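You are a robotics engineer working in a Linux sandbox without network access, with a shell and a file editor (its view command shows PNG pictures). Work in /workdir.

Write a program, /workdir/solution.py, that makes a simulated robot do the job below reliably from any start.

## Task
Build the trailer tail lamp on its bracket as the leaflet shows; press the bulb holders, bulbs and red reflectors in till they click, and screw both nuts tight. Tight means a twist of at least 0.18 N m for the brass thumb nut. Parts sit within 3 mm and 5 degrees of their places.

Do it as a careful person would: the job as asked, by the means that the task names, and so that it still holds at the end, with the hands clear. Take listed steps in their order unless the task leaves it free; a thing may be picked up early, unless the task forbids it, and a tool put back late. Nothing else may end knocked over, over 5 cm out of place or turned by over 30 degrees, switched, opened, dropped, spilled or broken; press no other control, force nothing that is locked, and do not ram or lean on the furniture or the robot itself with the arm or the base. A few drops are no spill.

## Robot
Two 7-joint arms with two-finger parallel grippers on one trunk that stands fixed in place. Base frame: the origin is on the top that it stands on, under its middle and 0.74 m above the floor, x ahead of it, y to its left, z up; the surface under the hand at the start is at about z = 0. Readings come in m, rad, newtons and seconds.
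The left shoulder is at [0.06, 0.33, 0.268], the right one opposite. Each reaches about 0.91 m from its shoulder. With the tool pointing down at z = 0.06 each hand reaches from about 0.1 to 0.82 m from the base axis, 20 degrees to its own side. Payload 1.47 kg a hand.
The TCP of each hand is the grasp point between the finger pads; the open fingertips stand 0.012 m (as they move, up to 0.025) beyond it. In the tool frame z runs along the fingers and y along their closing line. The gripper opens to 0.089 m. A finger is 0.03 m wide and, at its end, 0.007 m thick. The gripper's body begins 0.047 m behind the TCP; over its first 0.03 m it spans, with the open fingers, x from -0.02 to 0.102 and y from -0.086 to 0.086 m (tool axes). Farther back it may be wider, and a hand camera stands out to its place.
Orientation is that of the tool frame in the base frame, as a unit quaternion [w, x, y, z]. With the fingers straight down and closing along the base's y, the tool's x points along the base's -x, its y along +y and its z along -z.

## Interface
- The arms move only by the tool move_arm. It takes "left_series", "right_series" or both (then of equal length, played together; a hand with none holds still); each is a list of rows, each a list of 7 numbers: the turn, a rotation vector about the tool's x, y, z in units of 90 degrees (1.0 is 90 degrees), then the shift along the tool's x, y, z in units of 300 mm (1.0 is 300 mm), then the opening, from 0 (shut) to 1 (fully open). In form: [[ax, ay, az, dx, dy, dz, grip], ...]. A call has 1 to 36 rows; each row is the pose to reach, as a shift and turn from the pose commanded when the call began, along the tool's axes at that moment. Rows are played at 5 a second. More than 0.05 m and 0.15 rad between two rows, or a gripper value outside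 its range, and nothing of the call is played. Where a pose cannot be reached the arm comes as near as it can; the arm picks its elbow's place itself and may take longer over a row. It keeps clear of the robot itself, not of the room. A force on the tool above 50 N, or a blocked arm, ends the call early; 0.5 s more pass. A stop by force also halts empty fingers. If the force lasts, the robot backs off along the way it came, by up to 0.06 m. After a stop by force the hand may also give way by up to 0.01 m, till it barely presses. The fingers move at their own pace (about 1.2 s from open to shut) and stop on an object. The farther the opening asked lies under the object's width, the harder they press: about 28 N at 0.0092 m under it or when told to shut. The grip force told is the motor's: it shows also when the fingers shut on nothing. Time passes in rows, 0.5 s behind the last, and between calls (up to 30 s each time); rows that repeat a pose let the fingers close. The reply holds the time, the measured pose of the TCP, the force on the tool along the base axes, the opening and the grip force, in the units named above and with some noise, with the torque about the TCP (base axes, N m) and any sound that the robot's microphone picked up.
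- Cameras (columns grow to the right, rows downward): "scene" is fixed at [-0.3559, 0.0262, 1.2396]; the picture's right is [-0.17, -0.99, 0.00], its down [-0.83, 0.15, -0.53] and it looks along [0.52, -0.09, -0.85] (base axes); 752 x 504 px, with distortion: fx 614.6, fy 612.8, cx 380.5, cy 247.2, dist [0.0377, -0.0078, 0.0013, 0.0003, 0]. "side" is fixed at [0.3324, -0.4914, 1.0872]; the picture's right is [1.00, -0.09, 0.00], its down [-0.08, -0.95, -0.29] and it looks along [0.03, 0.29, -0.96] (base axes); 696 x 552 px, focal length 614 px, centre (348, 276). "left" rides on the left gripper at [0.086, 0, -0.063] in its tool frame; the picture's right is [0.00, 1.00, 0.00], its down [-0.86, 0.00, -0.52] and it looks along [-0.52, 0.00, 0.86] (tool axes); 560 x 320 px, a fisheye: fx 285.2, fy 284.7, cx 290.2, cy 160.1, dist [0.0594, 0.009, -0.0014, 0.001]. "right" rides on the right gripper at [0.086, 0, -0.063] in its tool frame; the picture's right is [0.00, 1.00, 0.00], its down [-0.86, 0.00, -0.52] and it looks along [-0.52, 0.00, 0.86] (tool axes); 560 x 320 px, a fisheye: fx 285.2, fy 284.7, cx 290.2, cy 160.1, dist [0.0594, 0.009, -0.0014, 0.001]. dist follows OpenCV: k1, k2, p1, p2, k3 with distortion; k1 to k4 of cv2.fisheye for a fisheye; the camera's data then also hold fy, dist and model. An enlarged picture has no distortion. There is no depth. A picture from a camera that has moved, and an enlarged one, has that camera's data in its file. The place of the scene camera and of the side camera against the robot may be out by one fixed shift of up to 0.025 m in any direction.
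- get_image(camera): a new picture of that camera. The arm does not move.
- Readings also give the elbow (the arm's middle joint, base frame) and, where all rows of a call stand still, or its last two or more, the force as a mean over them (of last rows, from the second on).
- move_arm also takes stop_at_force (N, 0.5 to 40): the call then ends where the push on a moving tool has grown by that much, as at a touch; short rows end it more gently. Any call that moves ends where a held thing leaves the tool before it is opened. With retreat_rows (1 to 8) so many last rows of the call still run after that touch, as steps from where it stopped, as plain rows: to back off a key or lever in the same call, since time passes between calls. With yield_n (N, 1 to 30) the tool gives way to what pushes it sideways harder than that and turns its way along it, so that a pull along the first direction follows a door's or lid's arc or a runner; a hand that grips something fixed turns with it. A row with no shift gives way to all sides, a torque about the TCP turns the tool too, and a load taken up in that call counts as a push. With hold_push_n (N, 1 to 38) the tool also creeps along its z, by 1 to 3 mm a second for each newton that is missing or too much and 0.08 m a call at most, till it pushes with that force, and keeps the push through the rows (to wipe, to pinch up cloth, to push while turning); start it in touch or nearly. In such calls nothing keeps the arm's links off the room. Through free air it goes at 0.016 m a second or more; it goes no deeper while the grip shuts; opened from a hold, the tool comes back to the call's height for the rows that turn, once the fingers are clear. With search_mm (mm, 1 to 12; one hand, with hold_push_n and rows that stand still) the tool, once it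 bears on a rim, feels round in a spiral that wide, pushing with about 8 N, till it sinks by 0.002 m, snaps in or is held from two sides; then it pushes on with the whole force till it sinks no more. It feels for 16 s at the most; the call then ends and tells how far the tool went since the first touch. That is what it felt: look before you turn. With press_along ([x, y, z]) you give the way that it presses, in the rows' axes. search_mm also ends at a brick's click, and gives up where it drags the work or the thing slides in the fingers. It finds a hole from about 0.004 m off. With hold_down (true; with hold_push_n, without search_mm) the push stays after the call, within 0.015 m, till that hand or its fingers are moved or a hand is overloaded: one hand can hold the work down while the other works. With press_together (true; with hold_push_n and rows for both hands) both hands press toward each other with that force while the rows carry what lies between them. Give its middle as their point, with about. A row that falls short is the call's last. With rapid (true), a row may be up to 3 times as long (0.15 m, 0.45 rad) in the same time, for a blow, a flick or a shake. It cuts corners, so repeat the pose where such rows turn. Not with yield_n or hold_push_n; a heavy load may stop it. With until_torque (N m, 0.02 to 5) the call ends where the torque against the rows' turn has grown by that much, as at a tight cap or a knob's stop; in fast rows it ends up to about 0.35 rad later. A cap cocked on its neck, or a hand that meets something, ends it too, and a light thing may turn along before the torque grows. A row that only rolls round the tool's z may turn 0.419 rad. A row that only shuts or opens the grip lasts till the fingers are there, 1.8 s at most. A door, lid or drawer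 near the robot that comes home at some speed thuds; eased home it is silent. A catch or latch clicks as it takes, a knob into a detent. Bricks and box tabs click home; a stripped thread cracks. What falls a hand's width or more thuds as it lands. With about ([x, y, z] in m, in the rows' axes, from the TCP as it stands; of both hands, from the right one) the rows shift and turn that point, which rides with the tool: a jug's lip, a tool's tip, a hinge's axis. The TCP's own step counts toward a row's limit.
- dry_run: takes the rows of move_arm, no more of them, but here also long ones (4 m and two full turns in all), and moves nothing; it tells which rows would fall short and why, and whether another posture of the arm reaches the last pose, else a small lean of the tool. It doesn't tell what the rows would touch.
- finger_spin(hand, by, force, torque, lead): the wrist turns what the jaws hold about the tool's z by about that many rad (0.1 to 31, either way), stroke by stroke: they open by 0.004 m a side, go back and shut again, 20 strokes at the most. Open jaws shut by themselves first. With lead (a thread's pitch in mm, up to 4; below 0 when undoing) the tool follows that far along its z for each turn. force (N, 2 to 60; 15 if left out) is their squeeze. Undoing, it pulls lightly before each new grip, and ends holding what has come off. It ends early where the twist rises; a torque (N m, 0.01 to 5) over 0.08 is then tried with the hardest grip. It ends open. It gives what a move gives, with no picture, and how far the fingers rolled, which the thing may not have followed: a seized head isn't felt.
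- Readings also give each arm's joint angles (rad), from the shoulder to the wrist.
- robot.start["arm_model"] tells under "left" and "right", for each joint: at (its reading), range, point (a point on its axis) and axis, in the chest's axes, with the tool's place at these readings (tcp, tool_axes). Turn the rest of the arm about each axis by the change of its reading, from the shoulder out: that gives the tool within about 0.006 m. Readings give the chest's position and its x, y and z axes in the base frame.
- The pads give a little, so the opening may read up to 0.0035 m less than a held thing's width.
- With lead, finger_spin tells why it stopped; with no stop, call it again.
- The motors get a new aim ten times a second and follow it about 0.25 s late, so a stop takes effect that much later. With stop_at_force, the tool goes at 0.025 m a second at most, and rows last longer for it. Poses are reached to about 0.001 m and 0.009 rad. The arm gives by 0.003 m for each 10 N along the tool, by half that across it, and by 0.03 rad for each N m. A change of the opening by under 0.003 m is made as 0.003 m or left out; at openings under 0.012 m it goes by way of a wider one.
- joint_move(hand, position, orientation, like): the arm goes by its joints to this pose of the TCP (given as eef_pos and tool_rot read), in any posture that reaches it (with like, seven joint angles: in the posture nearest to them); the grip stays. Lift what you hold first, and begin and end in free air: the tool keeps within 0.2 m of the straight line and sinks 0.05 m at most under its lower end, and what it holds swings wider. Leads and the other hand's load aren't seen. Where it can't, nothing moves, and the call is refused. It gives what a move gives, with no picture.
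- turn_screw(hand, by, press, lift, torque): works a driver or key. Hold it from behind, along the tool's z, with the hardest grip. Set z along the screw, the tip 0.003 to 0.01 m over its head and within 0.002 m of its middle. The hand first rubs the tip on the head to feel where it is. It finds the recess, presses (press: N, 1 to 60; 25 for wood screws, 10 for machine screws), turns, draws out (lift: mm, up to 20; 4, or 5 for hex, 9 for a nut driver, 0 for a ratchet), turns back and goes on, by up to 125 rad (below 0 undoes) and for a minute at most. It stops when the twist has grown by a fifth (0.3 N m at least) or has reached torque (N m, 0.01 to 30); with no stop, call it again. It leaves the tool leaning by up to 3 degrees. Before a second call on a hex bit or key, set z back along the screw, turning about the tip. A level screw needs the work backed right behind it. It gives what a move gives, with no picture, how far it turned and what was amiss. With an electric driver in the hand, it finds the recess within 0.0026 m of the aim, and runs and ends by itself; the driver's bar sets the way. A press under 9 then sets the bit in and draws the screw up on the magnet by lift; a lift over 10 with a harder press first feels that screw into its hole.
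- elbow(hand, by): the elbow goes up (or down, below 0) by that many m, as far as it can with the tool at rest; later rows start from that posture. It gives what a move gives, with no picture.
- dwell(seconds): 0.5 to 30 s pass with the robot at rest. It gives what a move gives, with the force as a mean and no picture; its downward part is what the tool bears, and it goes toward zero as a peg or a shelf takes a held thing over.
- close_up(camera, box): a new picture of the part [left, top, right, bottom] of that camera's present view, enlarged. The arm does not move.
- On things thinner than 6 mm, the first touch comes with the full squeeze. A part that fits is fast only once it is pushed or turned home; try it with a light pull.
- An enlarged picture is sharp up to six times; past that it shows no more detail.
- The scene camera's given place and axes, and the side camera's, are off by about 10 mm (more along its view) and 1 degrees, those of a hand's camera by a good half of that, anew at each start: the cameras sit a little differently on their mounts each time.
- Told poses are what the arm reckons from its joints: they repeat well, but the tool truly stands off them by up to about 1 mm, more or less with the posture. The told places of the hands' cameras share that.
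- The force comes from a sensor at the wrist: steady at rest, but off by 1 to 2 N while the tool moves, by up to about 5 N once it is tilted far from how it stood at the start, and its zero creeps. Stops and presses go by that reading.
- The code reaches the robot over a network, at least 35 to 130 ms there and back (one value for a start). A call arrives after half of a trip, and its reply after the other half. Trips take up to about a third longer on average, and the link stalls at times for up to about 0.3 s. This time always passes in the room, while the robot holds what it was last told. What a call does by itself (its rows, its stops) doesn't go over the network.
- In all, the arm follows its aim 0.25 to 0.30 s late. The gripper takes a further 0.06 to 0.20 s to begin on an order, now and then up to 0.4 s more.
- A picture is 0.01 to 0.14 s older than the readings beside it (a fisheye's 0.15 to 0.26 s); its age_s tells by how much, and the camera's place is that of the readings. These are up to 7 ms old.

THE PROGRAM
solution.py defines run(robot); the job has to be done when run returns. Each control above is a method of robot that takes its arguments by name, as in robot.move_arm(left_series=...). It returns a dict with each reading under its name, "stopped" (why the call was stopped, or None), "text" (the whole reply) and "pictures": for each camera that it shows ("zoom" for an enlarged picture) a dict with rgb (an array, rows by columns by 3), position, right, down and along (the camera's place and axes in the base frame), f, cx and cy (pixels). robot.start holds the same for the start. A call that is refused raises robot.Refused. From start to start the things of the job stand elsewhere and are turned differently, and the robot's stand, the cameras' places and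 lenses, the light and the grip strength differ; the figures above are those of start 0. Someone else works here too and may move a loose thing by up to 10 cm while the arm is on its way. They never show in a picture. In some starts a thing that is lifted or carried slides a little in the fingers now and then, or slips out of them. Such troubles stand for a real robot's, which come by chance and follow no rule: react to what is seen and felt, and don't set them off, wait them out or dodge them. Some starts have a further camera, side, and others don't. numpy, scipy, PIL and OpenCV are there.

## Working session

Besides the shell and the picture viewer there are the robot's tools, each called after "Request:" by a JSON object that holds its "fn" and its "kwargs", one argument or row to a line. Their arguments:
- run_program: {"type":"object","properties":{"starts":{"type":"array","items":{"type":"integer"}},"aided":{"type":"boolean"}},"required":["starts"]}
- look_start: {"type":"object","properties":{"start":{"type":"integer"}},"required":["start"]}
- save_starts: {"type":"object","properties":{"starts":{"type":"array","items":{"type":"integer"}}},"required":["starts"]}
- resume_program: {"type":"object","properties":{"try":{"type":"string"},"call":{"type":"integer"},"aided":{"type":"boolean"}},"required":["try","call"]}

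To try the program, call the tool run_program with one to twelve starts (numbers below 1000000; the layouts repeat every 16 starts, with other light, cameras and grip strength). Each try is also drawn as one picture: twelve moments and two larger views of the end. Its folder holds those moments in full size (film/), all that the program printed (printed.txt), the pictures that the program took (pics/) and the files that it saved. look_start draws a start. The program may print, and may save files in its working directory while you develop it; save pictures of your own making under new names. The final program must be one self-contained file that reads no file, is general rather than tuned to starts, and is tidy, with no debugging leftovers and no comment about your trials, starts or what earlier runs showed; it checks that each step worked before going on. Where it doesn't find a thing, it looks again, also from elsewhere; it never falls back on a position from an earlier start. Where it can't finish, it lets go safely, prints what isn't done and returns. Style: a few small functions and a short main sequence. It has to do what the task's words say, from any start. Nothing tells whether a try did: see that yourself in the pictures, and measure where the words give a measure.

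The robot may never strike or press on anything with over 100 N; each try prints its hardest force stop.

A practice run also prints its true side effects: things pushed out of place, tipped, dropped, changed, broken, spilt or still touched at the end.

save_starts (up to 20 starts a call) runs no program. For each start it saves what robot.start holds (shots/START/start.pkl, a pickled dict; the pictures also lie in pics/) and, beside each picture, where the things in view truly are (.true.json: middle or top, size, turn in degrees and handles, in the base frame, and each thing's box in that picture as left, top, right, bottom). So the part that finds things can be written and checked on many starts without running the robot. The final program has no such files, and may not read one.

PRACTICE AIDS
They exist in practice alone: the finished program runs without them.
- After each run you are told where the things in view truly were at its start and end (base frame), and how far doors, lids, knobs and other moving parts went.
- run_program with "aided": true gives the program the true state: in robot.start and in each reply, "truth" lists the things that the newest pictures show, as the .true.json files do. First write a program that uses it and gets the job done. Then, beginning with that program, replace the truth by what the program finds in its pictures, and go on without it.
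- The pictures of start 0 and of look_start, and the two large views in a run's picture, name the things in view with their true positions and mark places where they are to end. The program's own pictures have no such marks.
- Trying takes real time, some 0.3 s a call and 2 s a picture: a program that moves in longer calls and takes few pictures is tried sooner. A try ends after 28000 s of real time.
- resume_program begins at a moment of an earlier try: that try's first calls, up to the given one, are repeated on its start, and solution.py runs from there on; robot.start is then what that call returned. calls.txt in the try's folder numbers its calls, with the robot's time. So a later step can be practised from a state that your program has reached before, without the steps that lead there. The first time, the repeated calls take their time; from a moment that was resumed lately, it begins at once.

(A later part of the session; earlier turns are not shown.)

```bash
cd /workdir; wc -l src/*.py; cat src/10_geometry.py src/20_robot.py src/30_motion.py
```

```text
  181 src/10_geometry.py
  112 src/20_robot.py
  257 src/30_motion.py
  121 src/40_looking.py
  240 src/50_shapes.py
  111 src/60_seeing.py
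  240 src/70_world.py
  186 src/80_planning.py
  201 src/85_handling.py
   91 src/89_main.py
 1740 total
import itertools
from contextlib import suppress
from dataclasses import dataclass, field
from functools import cached_property, lru_cache

import cv2
import numpy as np
from scipy.optimize import least_squares
from scipy.sparse.csgraph import dijkstra
from scipy.spatial.transform import Rotation

UP = np.array([0.0, 0.0, 1.0])
FULL_OPEN = 0.089


class Trouble(Exception):
    """A step did not work out."""


class OutOfReach(Trouble):
    """An arm stopped short of where it was sent."""


class Stuck(Exception):
    """The job cannot go on."""


# ---------------------------------------------------------------- geometry

def unit(v):
    return v / (np.linalg.norm(v, axis=-1, keepdims=True) + 1e-12)


def turn(vector):
    return Rotation.from_rotvec(vector).as_matrix()


def turn_vector(matrix):
    return Rotation.from_matrix(matrix).as_rotvec()


def heading(v):
    return np.arctan2(v[1], v[0])


def level(yaw):
    return np.stack([np.cos(yaw), np.sin(yaw), 0.0 * yaw], -1)


def around(count):
    return np.arange(count) * 2 * np.pi / count


def grid(xs, ys, step, z=0.0):
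    x, y = np.meshgrid(np.arange(xs[0], xs[1] + 1e-9, step), np.arange(ys[0], ys[1] + 1e-9, step))
    return np.c_[x.ravel(), y.ravel(), np.full(x.size, z)]


@dataclass
class Pose:
    """A frame: its origin p and its axes as the columns of R."""
    p: np.ndarray
    R: np.ndarray = field(default_factory=lambda: np.eye(3))

    def __matmul__(self, other):
        if isinstance(other, Pose):
            return Pose(self @ other.p, self.R @ other.R)
        return np.asarray(other) @ self.R.T + self.p

    def inverse(self):
        return Pose(-self.p @ self.R, self.R.T)

    def shifted(self, by):
        return Pose(self.p + by, self.R)

    def nudged(self, change):
        """Shifted by change[:3] and turned about its origin by change[3:], both in the parent's axes."""
        return Pose(self.p + change[:3], turn(change[3:]) @ self.R)

    def spun(self, angle):
        """Turned about its own z."""
        return Pose(self.p, self.R @ turn(UP * angle))

    @property
    def yaw(self):
        return heading(self.R[:, 0])

    @property
    def tilt(self):
        return np.arccos(np.clip(self.R[2, 2], -1.0, 1.0))


def lies(pose):
    return abs(pose.R[2, 2]) < 0.8


def upright(p, yaw=0.0):
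    return Pose(np.array(p, float), turn(UP * yaw))


def downward(p, yaw, lean=0.0):
    """Tool pose with its camera toward yaw; a lean above 0 points the fingers that way too."""
    return Pose(np.array(p, float), turn(UP * yaw) @ np.diag([1.0, -1.0, -1.0]) @ turn([0.0, lean, 0.0]))


@dataclass
class Block:
    """An obstacle: a box of given half sizes, grown sideways by a radius."""
    pose: Pose
    half: tuple
    radius: float = 0.0

    def distance(self, points):
        d = np.abs((points - self.pose.p) @ self.pose.R) - self.half
        flat = np.maximum(d[..., :2], 0.0)
        side = np.hypot(flat[..., 0], flat[..., 1]) + np.minimum(d[..., :2].max(-1), 0.0) - self.radius
        return np.hypot(np.maximum(side, 0.0), np.maximum(d[..., 2], 0.0)) + np.minimum(np.maximum(side, d[..., 2]), 0.0)

    @property
    def top(self):
        return self.pose.p[2] + self.half[2]

    def under(self, points):
        """For which points the block is level and lies straight below or above."""
        return (self.distance(points * [1, 1, 0] + UP * self.pose.p[2]) < 0) & (abs(self.pose.R[2, 2]) > 0.998)

    @cached_property
    def faces(self):
        """Outward normals of planes that enclose the block, and how far they lie from its middle."""
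        normals = np.r_[level(around(24 if self.radius else 4)), [UP, -UP]]
        return normals @ self.pose.R.T, np.abs(normals) @ self.half + 0.99 * self.radius * (normals[:, 2] == 0)

    def hides(self, eye, points, margin=0.0):
        """Which points lie behind the block, grown by a margin, as seen from the eye."""
        normals, limits = self.faces
        rate = normals @ (points - eye).T + 1e-12
        reach = (limits + margin - normals @ (eye - self.pose.p))[:, None] / rate
        return np.where(rate < 0, reach, 0.0).max(0) < np.where(rate > 0, reach, 1.0).min(0, initial=1.0)


def block(frame, xs, ys, zs, radius=0.0):
    span = np.array([xs, ys, zs], float)
    return Block(frame @ Pose(span.mean(1)), np.ptp(span, axis=1) / 2, radius)


def post(p, radius, height):
    return block(upright(p), (0, 0), (0, 0), (0, height), radius)


def gap(balls, blocks):
    """Least distance from each set of balls (..., n, [x y z r]) to the blocks, 0.1 m at most."""
    least = np.full(balls.shape[:-2], 0.1)
    for b in blocks:
        near = np.abs(balls[..., :3] - b.pose.p).max(-1) - balls[..., 3] < np.linalg.norm(b.half) + b.radius + 0.1
        if near.any():
            d = np.full(near.shape, 0.1)
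            d[near] = b.distance(balls[near][:, :3]) - balls[near][:, 3]
            least = np.minimum(least, d.min(-1))
    return least


def ball_gap(balls, others):
    """Least distance from each set of balls to another set (one for all, or one each)."""
    d = np.linalg.norm(balls[..., :, None, :3] - others[..., None, :, :3], axis=-1)
    return (d - balls[..., :, None, 3] - others[..., None, :, 3]).min((-1, -2))


def ball_row(a, b, radius, count):
    return [[*p, radius] for p in np.linspace(a, b, count)]


def balls_hide(balls, eye, points):
    """Which points lie behind any of the balls, as seen from the eye."""
    centres, hidden = balls[:, :3] - eye, []
    ranges = np.linalg.norm(centres, axis=1)
    for sight in np.array_split(points - eye, 1 + len(points) // 4000):
        behind = np.linalg.norm(sight, axis=1, keepdims=True) > ranges - balls[:, 3]
        hidden.append(((unit(sight) @ centres.T > np.sqrt(np.maximum(ranges ** 2 - balls[:, 3] ** 2, 0.0))) & behind).any(1))
    return np.concatenate(hidden)


# ---------------------------------------------------------------- the robot's shape and kinematics

def tip_reach(opening):
    """How far the fingertips stand beyond the TCP."""
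    return np.sqrt(0.055 ** 2 - (0.0355 - (FULL_OPEN - opening) / 2) ** 2) - 0.030


def hand_balls(opening):
    """The gripper, its camera and the wrist as balls in the tool frame."""
    tip, half, k = tip_reach(opening), opening / 2, opening / FULL_OPEN
    balls = [[0.088, 0, -0.075, 0.022], [0.055, 0, -0.11, 0.014], [-0.04, 0, -0.1, 0.024]]
    balls += ball_row([0, -0.028, -0.07], [0, 0.028, -0.07], 0.026, 3)
    balls += ball_row([0, -0.02, -0.11], [0, 0.02, -0.11], 0.034, 2)
    balls += ball_row([0, 0, -0.15], [0, 0, -0.255], 0.046, 4)
    for s in (-1, 1):
        balls += ball_row([-0.0115, s * (half + 0.0035), tip - 0.0035], [0.0115, s * (half + 0.0035), tip - 0.0035], 0.0038, 5)
        for back in (0.016, 0.028, 0.04):
            balls += ball_row([-0.009, s * (half + 0.0065), tip - back], [0.009, s * (half + 0.0065), tip - back], 0.0072, 3)
        balls += ball_row([0, s * (half + 0.011), tip - 0.046], [0, s * (0.048 + 0.03 * k), -0.036 - 0.031 * k], 0.011, 3)
    return np.array(balls)


def robot_blocks():
    """The parts of the robot that stand still: the mast and the feet of the arms."""
    origin = upright([0, 0, 0])
    blocks = [post([0, 0, 0], 0.05, 0.085), block(origin, (-0.115, 0.075), (-0.035, 0.035), (0.085, 0.11)),
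              block(Pose(np.array([0, 0, 0.11]), turn([0, -0.272, 0])), (0, 0), (0, 0), (0, 0.65), 0.035),
              block(origin, (-0.2, -0.06), (-0.09, 0.09), (0.74, 0.92))]
    for y in (-0.33, 0.33):
        blocks += [post([0.06, y, 0], 0.064, 0.012), post([0.06, y, 0], 0.047, 0.2),
                   block(upright([0.06, y, 0]), (-0.085, 0), (-0.025, 0.025), (0.015, 0.055))]
    return blocks


FOOT_GUARDS = np.array([[x, y, z, 0.07] for y in (-0.33, 0.33) for x, z in ((0.075, 0.061), (0.06, 0.169), (0.03, 0.05))])


def raised(pose, height):
    """A pose lifted by a height: straight up, or slanting away from an arm's foot that is close by."""
    away = min((pose.p - FOOT_GUARDS[:, :3]) * [1, 1, 0], key=np.linalg.norm)
    return pose.shifted(height * (UP + 0.25 * unit(away) * (np.linalg.norm(away) < 0.11)))


class Chain:
    """Kinematics of one arm, for many postures at once."""

    def __init__(self, model, chest):
        self.at, (self.low, self.high) = np.array(model["at"]), np.array(model["range"]).T
        self.points, self.axes = np.array(model["point"]) + chest, unit(np.array(model["axis"]))
        self.tool = Pose(np.array(model["tcp"]) + chest, Rotation.from_matrix(np.array(model["tool_axes"]).T).as_matrix())
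        self.shoulder, self.sense = self.points[0], np.sign(self.axes[0, 2])
        shoulder, _, upper, elbow, wrist = self.points[:5]
        fore = wrist + self.axes[4] * ((elbow - wrist) @ self.axes[4])
        self.links = [(0, ball_row(shoulder - 0.03 * self.axes[1], shoulder + 0.03 * self.axes[1], 0.062, 2)),
                      (1, ball_row(shoulder * 0.7 + upper * 0.3, upper * 0.8 + shoulder * 0.2, 0.062, 3)),
                      (2, [[*elbow, 0.08]]),
                      (3, ball_row(fore * 0.8 + wrist * 0.2, fore * 0.2 + wrist * 0.8, 0.056, 4)),
                      (4, [[*wrist, 0.058]])]

    def motions(self, q):
        """How each link has moved from the model's posture: turns (n, 7, 3, 3) and shifts (n, 7, 3)."""
        R, t, turns, shifts = np.eye(3), np.zeros(3), [], []
        for point, axis, angle in zip(self.points, self.axes, (q - self.at).T):
            step = turn(angle[:, None] * axis)
            t = t + (R @ (point - step @ point)[..., None])[..., 0]
            R = R @ step
            turns.append(R)
            shifts.append(t)
        return np.stack(turns, 1), np.stack(shifts, 1)

    def poses(self, q):
        turns, shifts = self.motions(q)
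        return [Pose(t, R) @ self.tool for R, t in zip(turns[:, 6], shifts[:, 6])]

    def balls(self, q, carried):
        """The arm's balls, followed by those given in the tool frame, for each posture."""
        R, t = self.motions(q)
        groups = self.links + [(6, np.c_[self.tool @ carried[:, :3], carried[:, 3]])]
        link = np.concatenate([[k] * len(b) for k, b in groups])
        rest = np.concatenate([b for _, b in groups])
        centres = np.einsum("nkij,kj->nki", R[:, link], rest[:, :3]) + t[:, link]
        return np.concatenate([centres, np.broadcast_to(rest[:, 3:], centres.shape[:2] + (1,))], -1)

    def solve(self, poses, q, keep_swivel=False):
        """Postures for the tool poses, near the guesses q; and which of them are true."""
        p, R, q = np.array([a.p for a in poses]), np.array([a.R for a in poses]), np.array(q, float)
        for _ in range(30):
            turns, shifts = self.motions(q)
            tcp = turns[:, 6] @ self.tool.p + shifts[:, 6]
            miss = np.c_[p - tcp, 0.3 * turn_vector(R @ (turns[:, 6] @ self.tool.R).transpose(0, 2, 1))]
            axes = np.einsum("nkij,kj->nki", turns, self.axes)
            points = np.einsum("nkij,kj->nki", turns, self.points) + shifts
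            J = np.concatenate([np.cross(axes, tcp[:, None] - points), 0.3 * axes], -1)
            J[:, 2] *= not keep_swivel
            step = (J @ np.linalg.solve(J.transpose(0, 2, 1) @ J + 1e-4 * np.eye(6), miss[..., None]))[..., 0]
            if np.abs(step).max() < 1e-5:
                break
            q += step / np.maximum(1.0, np.abs(step).max(1, keepdims=True) / 0.5)
            q[:, ::2] = (q[:, ::2] + np.pi) % (2 * np.pi) - np.pi
            q[:, 1::2] = np.clip(q[:, 1::2], self.low[1::2] + 0.06, self.high[1::2] - 0.06)
        return q, (np.linalg.norm(miss, axis=1) < 5e-4) & (np.abs(q[:, ::2]) < self.high[::2] - [0.06, 0.06, 0.06, 0.12]).all(1)

    def guesses(self, pose, swivels):
        """Rough elbow-up postures for a tool pose; close to the arm's foot, also with the wrist turned over."""
        wrist = pose.p - 0.2 * pose.R[:, 2] - self.shoulder
        base, roll = self.sense * heading(wrist), self.sense * (heading(wrist) - pose.yaw)
        found = [[base - 0.7 * s, -0.1, s, 2.0, 0.0, 1.1, roll] for s in swivels]
        if np.hypot(*wrist[:2]) < 0.23:
            found += [[base - 1.25 * s, -0.1, 1.25 * s, 2.75, np.pi, -0.6, roll + np.pi] for s in swivels if s]
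        return found


# ---------------------------------------------------------------- moving the arms

JOINT_WEIGHTS = np.array([1.0, 1.0, 1.0, 1.0, 0.7, 0.7, 0.35])
MOST_FOLDED = 2.92  # with its elbow bent further, an arm swings it about
ON_THE_WAY = np.array([0.015, 0.004, 0.05])  # room kept from things, from the robot and from the table


class Cell:
    """The robot, its newest readings and what is known to stand around it."""

    def __init__(self, robot):
        self.robot, self.reading, self.random = robot, robot.start, np.random.default_rng(0)
        self.own, self.keep_out, self.lamp, self.parts, self.hunches, self.clicks = robot_blocks(), {}, None, [], [], 0
        self.arms = [Arm(self, "left"), Arm(self, "right")]

    def call(self, control, **arguments):
        reply = getattr(self.robot, control)(**arguments)
        if "left_eef_pos" in reply:
            self.reading = reply
        self.clicks += any(line.startswith("heard") and ("snap" in line or "click" in line) for line in reply["text"].splitlines())
        return reply

    def blocks(self, but=()):
        """The blocks of all things whose places are known."""
        return [b for part in self.parts if part.pose and part not in but for b in part.kind.shape.blocks(part.pose)]


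class Arm:
    """One arm. Once it has a rest posture, it waits there whenever the other arm works."""

    def __init__(self, cell, name):
        self.cell, self.name, start = cell, name, cell.robot.start
        self.chain = Chain(start["arm_model"][name], np.array(start["chest position"]))
        self.camera_error, self.asked, self.aim = Pose(np.zeros(3)), FULL_OPEN, self.pose
        self.plan = self.load = self.in_hand = self.hover = self.rest = None
        self.resting, self.shunned = False, np.full((1, 7), 9.0)

    def read(self, what):
        return np.array(self.cell.reading[f"{self.name}_{what}"])

    @property
    def other(self):
        return self.cell.arms[self.name == "left"]

    @property
    def pose(self):
        return Pose(self.read("eef_pos"), Rotation.from_quat(np.roll(self.read("tool_rot"), -1)).as_matrix())

    @property
    def opening(self):
        return float(np.clip(self.read("gripper_width"), 0.0, FULL_OPEN))

    @property
    def joints(self):
        return self.read("joint angles")

    @property
    def force(self):
        return self.read("mean force" if f"{self.name}_mean force" in self.cell.reading else "contact_force")

    def carried(self):
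        """The balls of the hand and of what it holds, in the tool frame."""
        hand = hand_balls(self.opening)
        return hand if self.load is None else np.r_[hand, self.load.kind.shape.balls(self.in_hand)]

    def clearance(self, q, carried, but=()):
        """For each posture, the room that is left to the things around, to the robot itself and to the table."""
        balls = self.chain.balls(q, carried)
        waiting = self.other.joints if self.other.rest is None else self.other.rest
        other = self.other.chain.balls(waiting[None], hand_balls(FULL_OPEN))[0]
        big, own = balls[0, :, 3] > 0.02, balls[0, :, 3] > 0.003
        guards = np.r_[FOOT_GUARDS, [[*self.other.chain.shoulder, 0.143]]]
        robot = [gap(balls[:, 2:], self.cell.own), ball_gap(balls[:, 5:][:, own[5:]], guards) + 0.002,
                 ball_gap(balls[:, big], other[other[:, 3] > 0.02]) - 0.051, ball_gap(balls[:, 10:][:, big[10:]], balls[:, :4]) - 0.005]
        things = gap(balls, [*self.cell.blocks(but), *self.cell.keep_out.values()])
        return np.c_[things, np.min(robot, 0), (balls[..., 2] - balls[..., 3]).min(1)]

    def postures(self, poses, swivels=(0.0, 0.5, -0.5, 1.0, -1.0)):
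        """The postures that reach the poses, and the number of the pose that each belongs to."""
        numbers, rough = zip(*[(k, q) for k, pose in enumerate(poses) for q in self.chain.guesses(pose, swivels)])
        q, true = self.chain.solve([poses[k] for k in numbers], rough, keep_swivel=True)
        true &= q[:, 3] < MOST_FOLDED
        return q[true], np.array(numbers)[true]

    def awkwardness(self, q):
        """A cost for postures that are twisted, folded, stretched, near a stop or like one that could not be reached."""
        to_stop = np.minimum(q - self.chain.low, self.chain.high - q).min(1)
        like_shunned = np.clip(1 - np.linalg.norm((q[:, None] - self.shunned) * JOINT_WEIGHTS, axis=2) / 0.8, 0, 1).sum(1)
        folded = np.maximum(0, q[:, 3] - 2.8) * np.maximum(0, q[:, 5] - 0.6)
        return (0.3 * np.abs(q[:, 2]) + 0.05 * q[:, 4] ** 2 + 15 * folded + np.maximum(0, 0.9 - q[:, 3])
                + 2 * np.maximum(0, 0.3 - to_stop) + 4 * like_shunned)

    def distance(self, q):
        return np.linalg.norm((q - self.joints) * JOINT_WEIGHTS, axis=1)

    def waypoints(self, ends):
        """Clear postures to pass through between two ends: above and round them, between them and over the table."""
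        random, foot = self.cell.random, self.chain.shoulder * [1, 1, 0]
        shifts = np.r_[np.outer([0.04, 0.08, 0.15, 0.25], UP), random.uniform([-0.1, -0.15, -0.03], [0.25, 0.15, 0.15], (40, 3))]
        near = [(pose.shifted(shift), q) for pose, q in zip(self.chain.poses(ends), ends) for shift in shifts]
        spots = [downward(foot + level(a) * r + UP * (0.11 + 0.4 * z ** 2), a + roll)
                 for a, r, z, roll in random.uniform([-2.6, 0.22, 0.0, -2.6], [2.6, 0.6, 1.0, 2.6], (80, 4))]
        between = ends[0] + np.outer(np.clip(random.uniform(-0.5, 1.5, 140), 0, 1), ends[1] - ends[0])
        q = np.r_[self.chain.solve(*zip(*near))[0], self.postures(spots, (0.0,))[0],
                  between + random.normal(0, 0.25, between.shape) + [0, -0.1, 0, 0, 0, 0.1, 0]]
        q = q[((q > self.chain.low + 0.05) & (q < self.chain.high - 0.05)).all(1)]
        return q[(self.clearance(q, self.carried()) > ON_THE_WAY + 0.005).all(1)]

    def route(self, goal):
        """Postures that lead to the goal with nothing in between, or None. A load is kept low."""
        carried, nodes = self.carried(), np.array([self.joints, goal])
        ends = self.clearance(nodes, carried)

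        @lru_cache(None)
        def free(a, b):
            steps = np.linspace(nodes[a], nodes[b], 3 + int(np.abs(nodes[a] - nodes[b]) @ JOINT_WEIGHTS / 0.06))
            need = np.min([ON_THE_WAY] + [np.minimum(0.8 * ends[k], ends[k]) - 0.002 for k in (a, b) if k < 2], 0)
            return (self.clearance(steps, carried) > need).all()

        if free(0, 1):
            return [goal]
        nodes = np.r_[nodes, self.waypoints(nodes)]
        height = np.array([pose.p[2] for pose in self.chain.poses(nodes)]) * (4.0 if self.load else 0.0)
        apart = np.linalg.norm((nodes[:, None] - nodes) * JOINT_WEIGHTS, axis=2)
        near = np.argsort(np.argsort(apart)) < np.where(np.arange(len(nodes)) < 2, 40, 16)[:, None]
        cost = (near | near.T) * (apart + 0.1) * (1 + height[:, None] + height)
        while True:
            before, way = dijkstra(cost, indices=0, return_predecessors=True)[1], [1]
            while way[0] > 0:
                way.insert(0, before[way[0]])
            if way[0] < 0:
                return None
            blocked = [(a, b) for a, b in zip(way, way[1:]) if not free(a, b)]
            for a, b in blocked:
                cost[a, b] = cost[b, a] = 0.0
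            if not blocked:
                legs = [0]
                while legs[-1] != 1:
                    legs.append(next(b for b in way[::-1] if free(legs[-1], b)))
                return list(nodes[legs[1:]])

    def jump(self, posture):
        """Go by the joints to a posture, if the tool runs nearly straight on the way and the robot agrees."""
        poses = self.chain.poses(np.linspace(self.joints, posture, 9))
        path, goal = np.array([pose.p for pose in poses]), poses[-1]
        if np.abs(path - np.linspace(path[0], path[-1], 9)).max() > 0.12 or path[:, 2].min() < path[[0, -1], 2].min() - 0.035:
            return False
        try:
            reply = self.cell.call("joint_move", hand=self.name, position=goal.p.tolist(), like=posture.tolist(),
                                   orientation=np.roll(Rotation.from_matrix(goal.R).as_quat(), 1).tolist())
        except self.cell.robot.Refused:
            return False
        if self.heed(reply, goal)["stopped"]:
            raise Trouble(f"the {self.name} arm was stopped on its way")
        return True

    def swing(self, goal):
        """Go straight by the joints to a posture, in shorter legs where need be; False where the arm went astray."""
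        start, done, share = self.joints, 0.0, 1.0
        self.resting, self.hover = False, None
        while done < 1:
            posture = start + (goal - start) * (done + share)
            if not self.jump(posture):
                if share * np.abs(goal - start).max() > 0.25:
                    share /= 2
                    continue
                self.move(self.chain.poses(posture[None])[0])
            if self.distance(posture[None])[0] > 0.7:
                if np.linalg.norm(self.chain.poses(goal[None])[0].p - self.pose.p) < 0.03 and np.abs(goal - posture)[6] < 0.8:
                    self.move(self.chain.poses(goal[None])[0])
                return False
            done += share
        return True

    def stands_for(self, posture):
        """Whether the arm is clear of everything and holds the tool just as that posture would."""
        miss = self.chain.poses(posture[None])[0].inverse() @ self.pose
        close = np.linalg.norm(np.r_[miss.p, 0.1 * turn_vector(miss.R)]) < 0.005
        return close and self.clearance(self.joints[None], self.carried())[0, 0] > ON_THE_WAY[0]

    def travel(self, goal, tries=3):
        """Go to a posture round whatever is in the way; False where there is no way."""
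        if self.other.rest is not None and not self.other.resting:
            self.other.park()
        for _ in range(tries):
            way = self.route(goal)
            with suppress(OutOfReach):
                if way and (all(self.swing(node) for node in way) or self.stands_for(goal)):
                    self.hover = self.aim
                    return True
        self.shun(goal)
        return False

    def shun(self, posture):
        self.shunned = np.r_[self.shunned, [posture]]

    def park(self):
        if not self.travel(self.rest, tries=5):
            raise Trouble(f"the {self.name} arm finds no way out of the other's way")
        self.resting = True

    def choose_rest(self):
        """Settle on a raised posture to wait in, turned away from the other arm as far as there is room."""
        outward = np.sign(self.chain.shoulder[1]) * self.chain.sense
        q = np.array([[outward * a, -0.5, 0.0, 1.3, 0.0, 1.7, 0.0] for a in np.arange(-0.5, 0.6, 0.1)])
        free = np.logical_and.accumulate(self.clearance(q, self.carried())[:, 0] > 0.04)
        self.rest = q[max(free.sum() - 1, 0)]
        self.park()

    def heed(self, reply, goal):
        """Keep track of where the arm was sent, and notice when its load is gone or it falls short."""
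        short = "out of reach" in reply["text"]
        self.aim = self.pose if reply["stopped"] or short or goal is None else goal
        if self.load and (self.opening < self.load.kind.grip.width / 2 or "left the tool" in (reply["stopped"] or "")):
            part, self.load = self.load, None
            part.last_seen = self.pose @ self.in_hand.p
            raise Trouble(f"the {part} slipped out of the fingers")
        if short and goal and np.linalg.norm(goal.p - self.pose.p) > 0.003:
            self.shun(self.joints)
            raise OutOfReach(f"the {self.name} arm cannot get there")
        return reply

    def rows(self, goal, step):
        shift, spin = (goal.p - self.aim.p) @ self.aim.R, turn_vector(self.aim.R.T @ goal.R)
        count = int(min(32, max(np.linalg.norm(shift) / step, np.linalg.norm(spin) / 0.12))) + 1
        return [[*(spin * k / (np.pi / 2)), *(shift * k / 0.3), self.asked / FULL_OPEN] for k in np.arange(1, count + 1) / count]

    def move(self, goal, step=0.03, linger=0, **options):
        """Go straight to a pose, in rows of about the given length."""
        rows = self.rows(goal, step)
        reply = self.cell.call("move_arm", **{self.name + "_series": np.array(rows + rows[-1:] * linger).tolist()}, **options)
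        return self.heed(reply, None if "hold_push_n" in options else goal)

    def correct(self, goal):
        """Take out what the arm misses a pose by."""
        for share in (0.9, 0.6):
            miss = np.r_[goal.p - self.pose.p, turn_vector(goal.R @ self.pose.R.T)]
            if np.linalg.norm(miss * [1, 1, 0.5, 0.05, 0.05, 0.1]) > 0.0005:
                self.move(self.aim.nudged(share * miss))

    def home_in(self, goal):
        self.move(goal, 0.012)
        self.correct(goal)

    def feel(self, by, force=3.5, step=0.002):
        """Move slowly by a shift; True where the tool touched something on the way."""
        return bool(self.move(self.aim.shifted(by), step, stop_at_force=force)["stopped"])

    def push(self, force, seconds, **options):
        """Press straight down with a force, for a while."""
        return self.move(self.aim, linger=int(5 * seconds), hold_push_n=force, press_along=(-UP @ self.aim.R).tolist(), **options)

    def set_fingers(self, opening):
        self.asked = float(np.clip(opening, 0.0, FULL_OPEN))
        return self.move(self.aim, linger=1)
```

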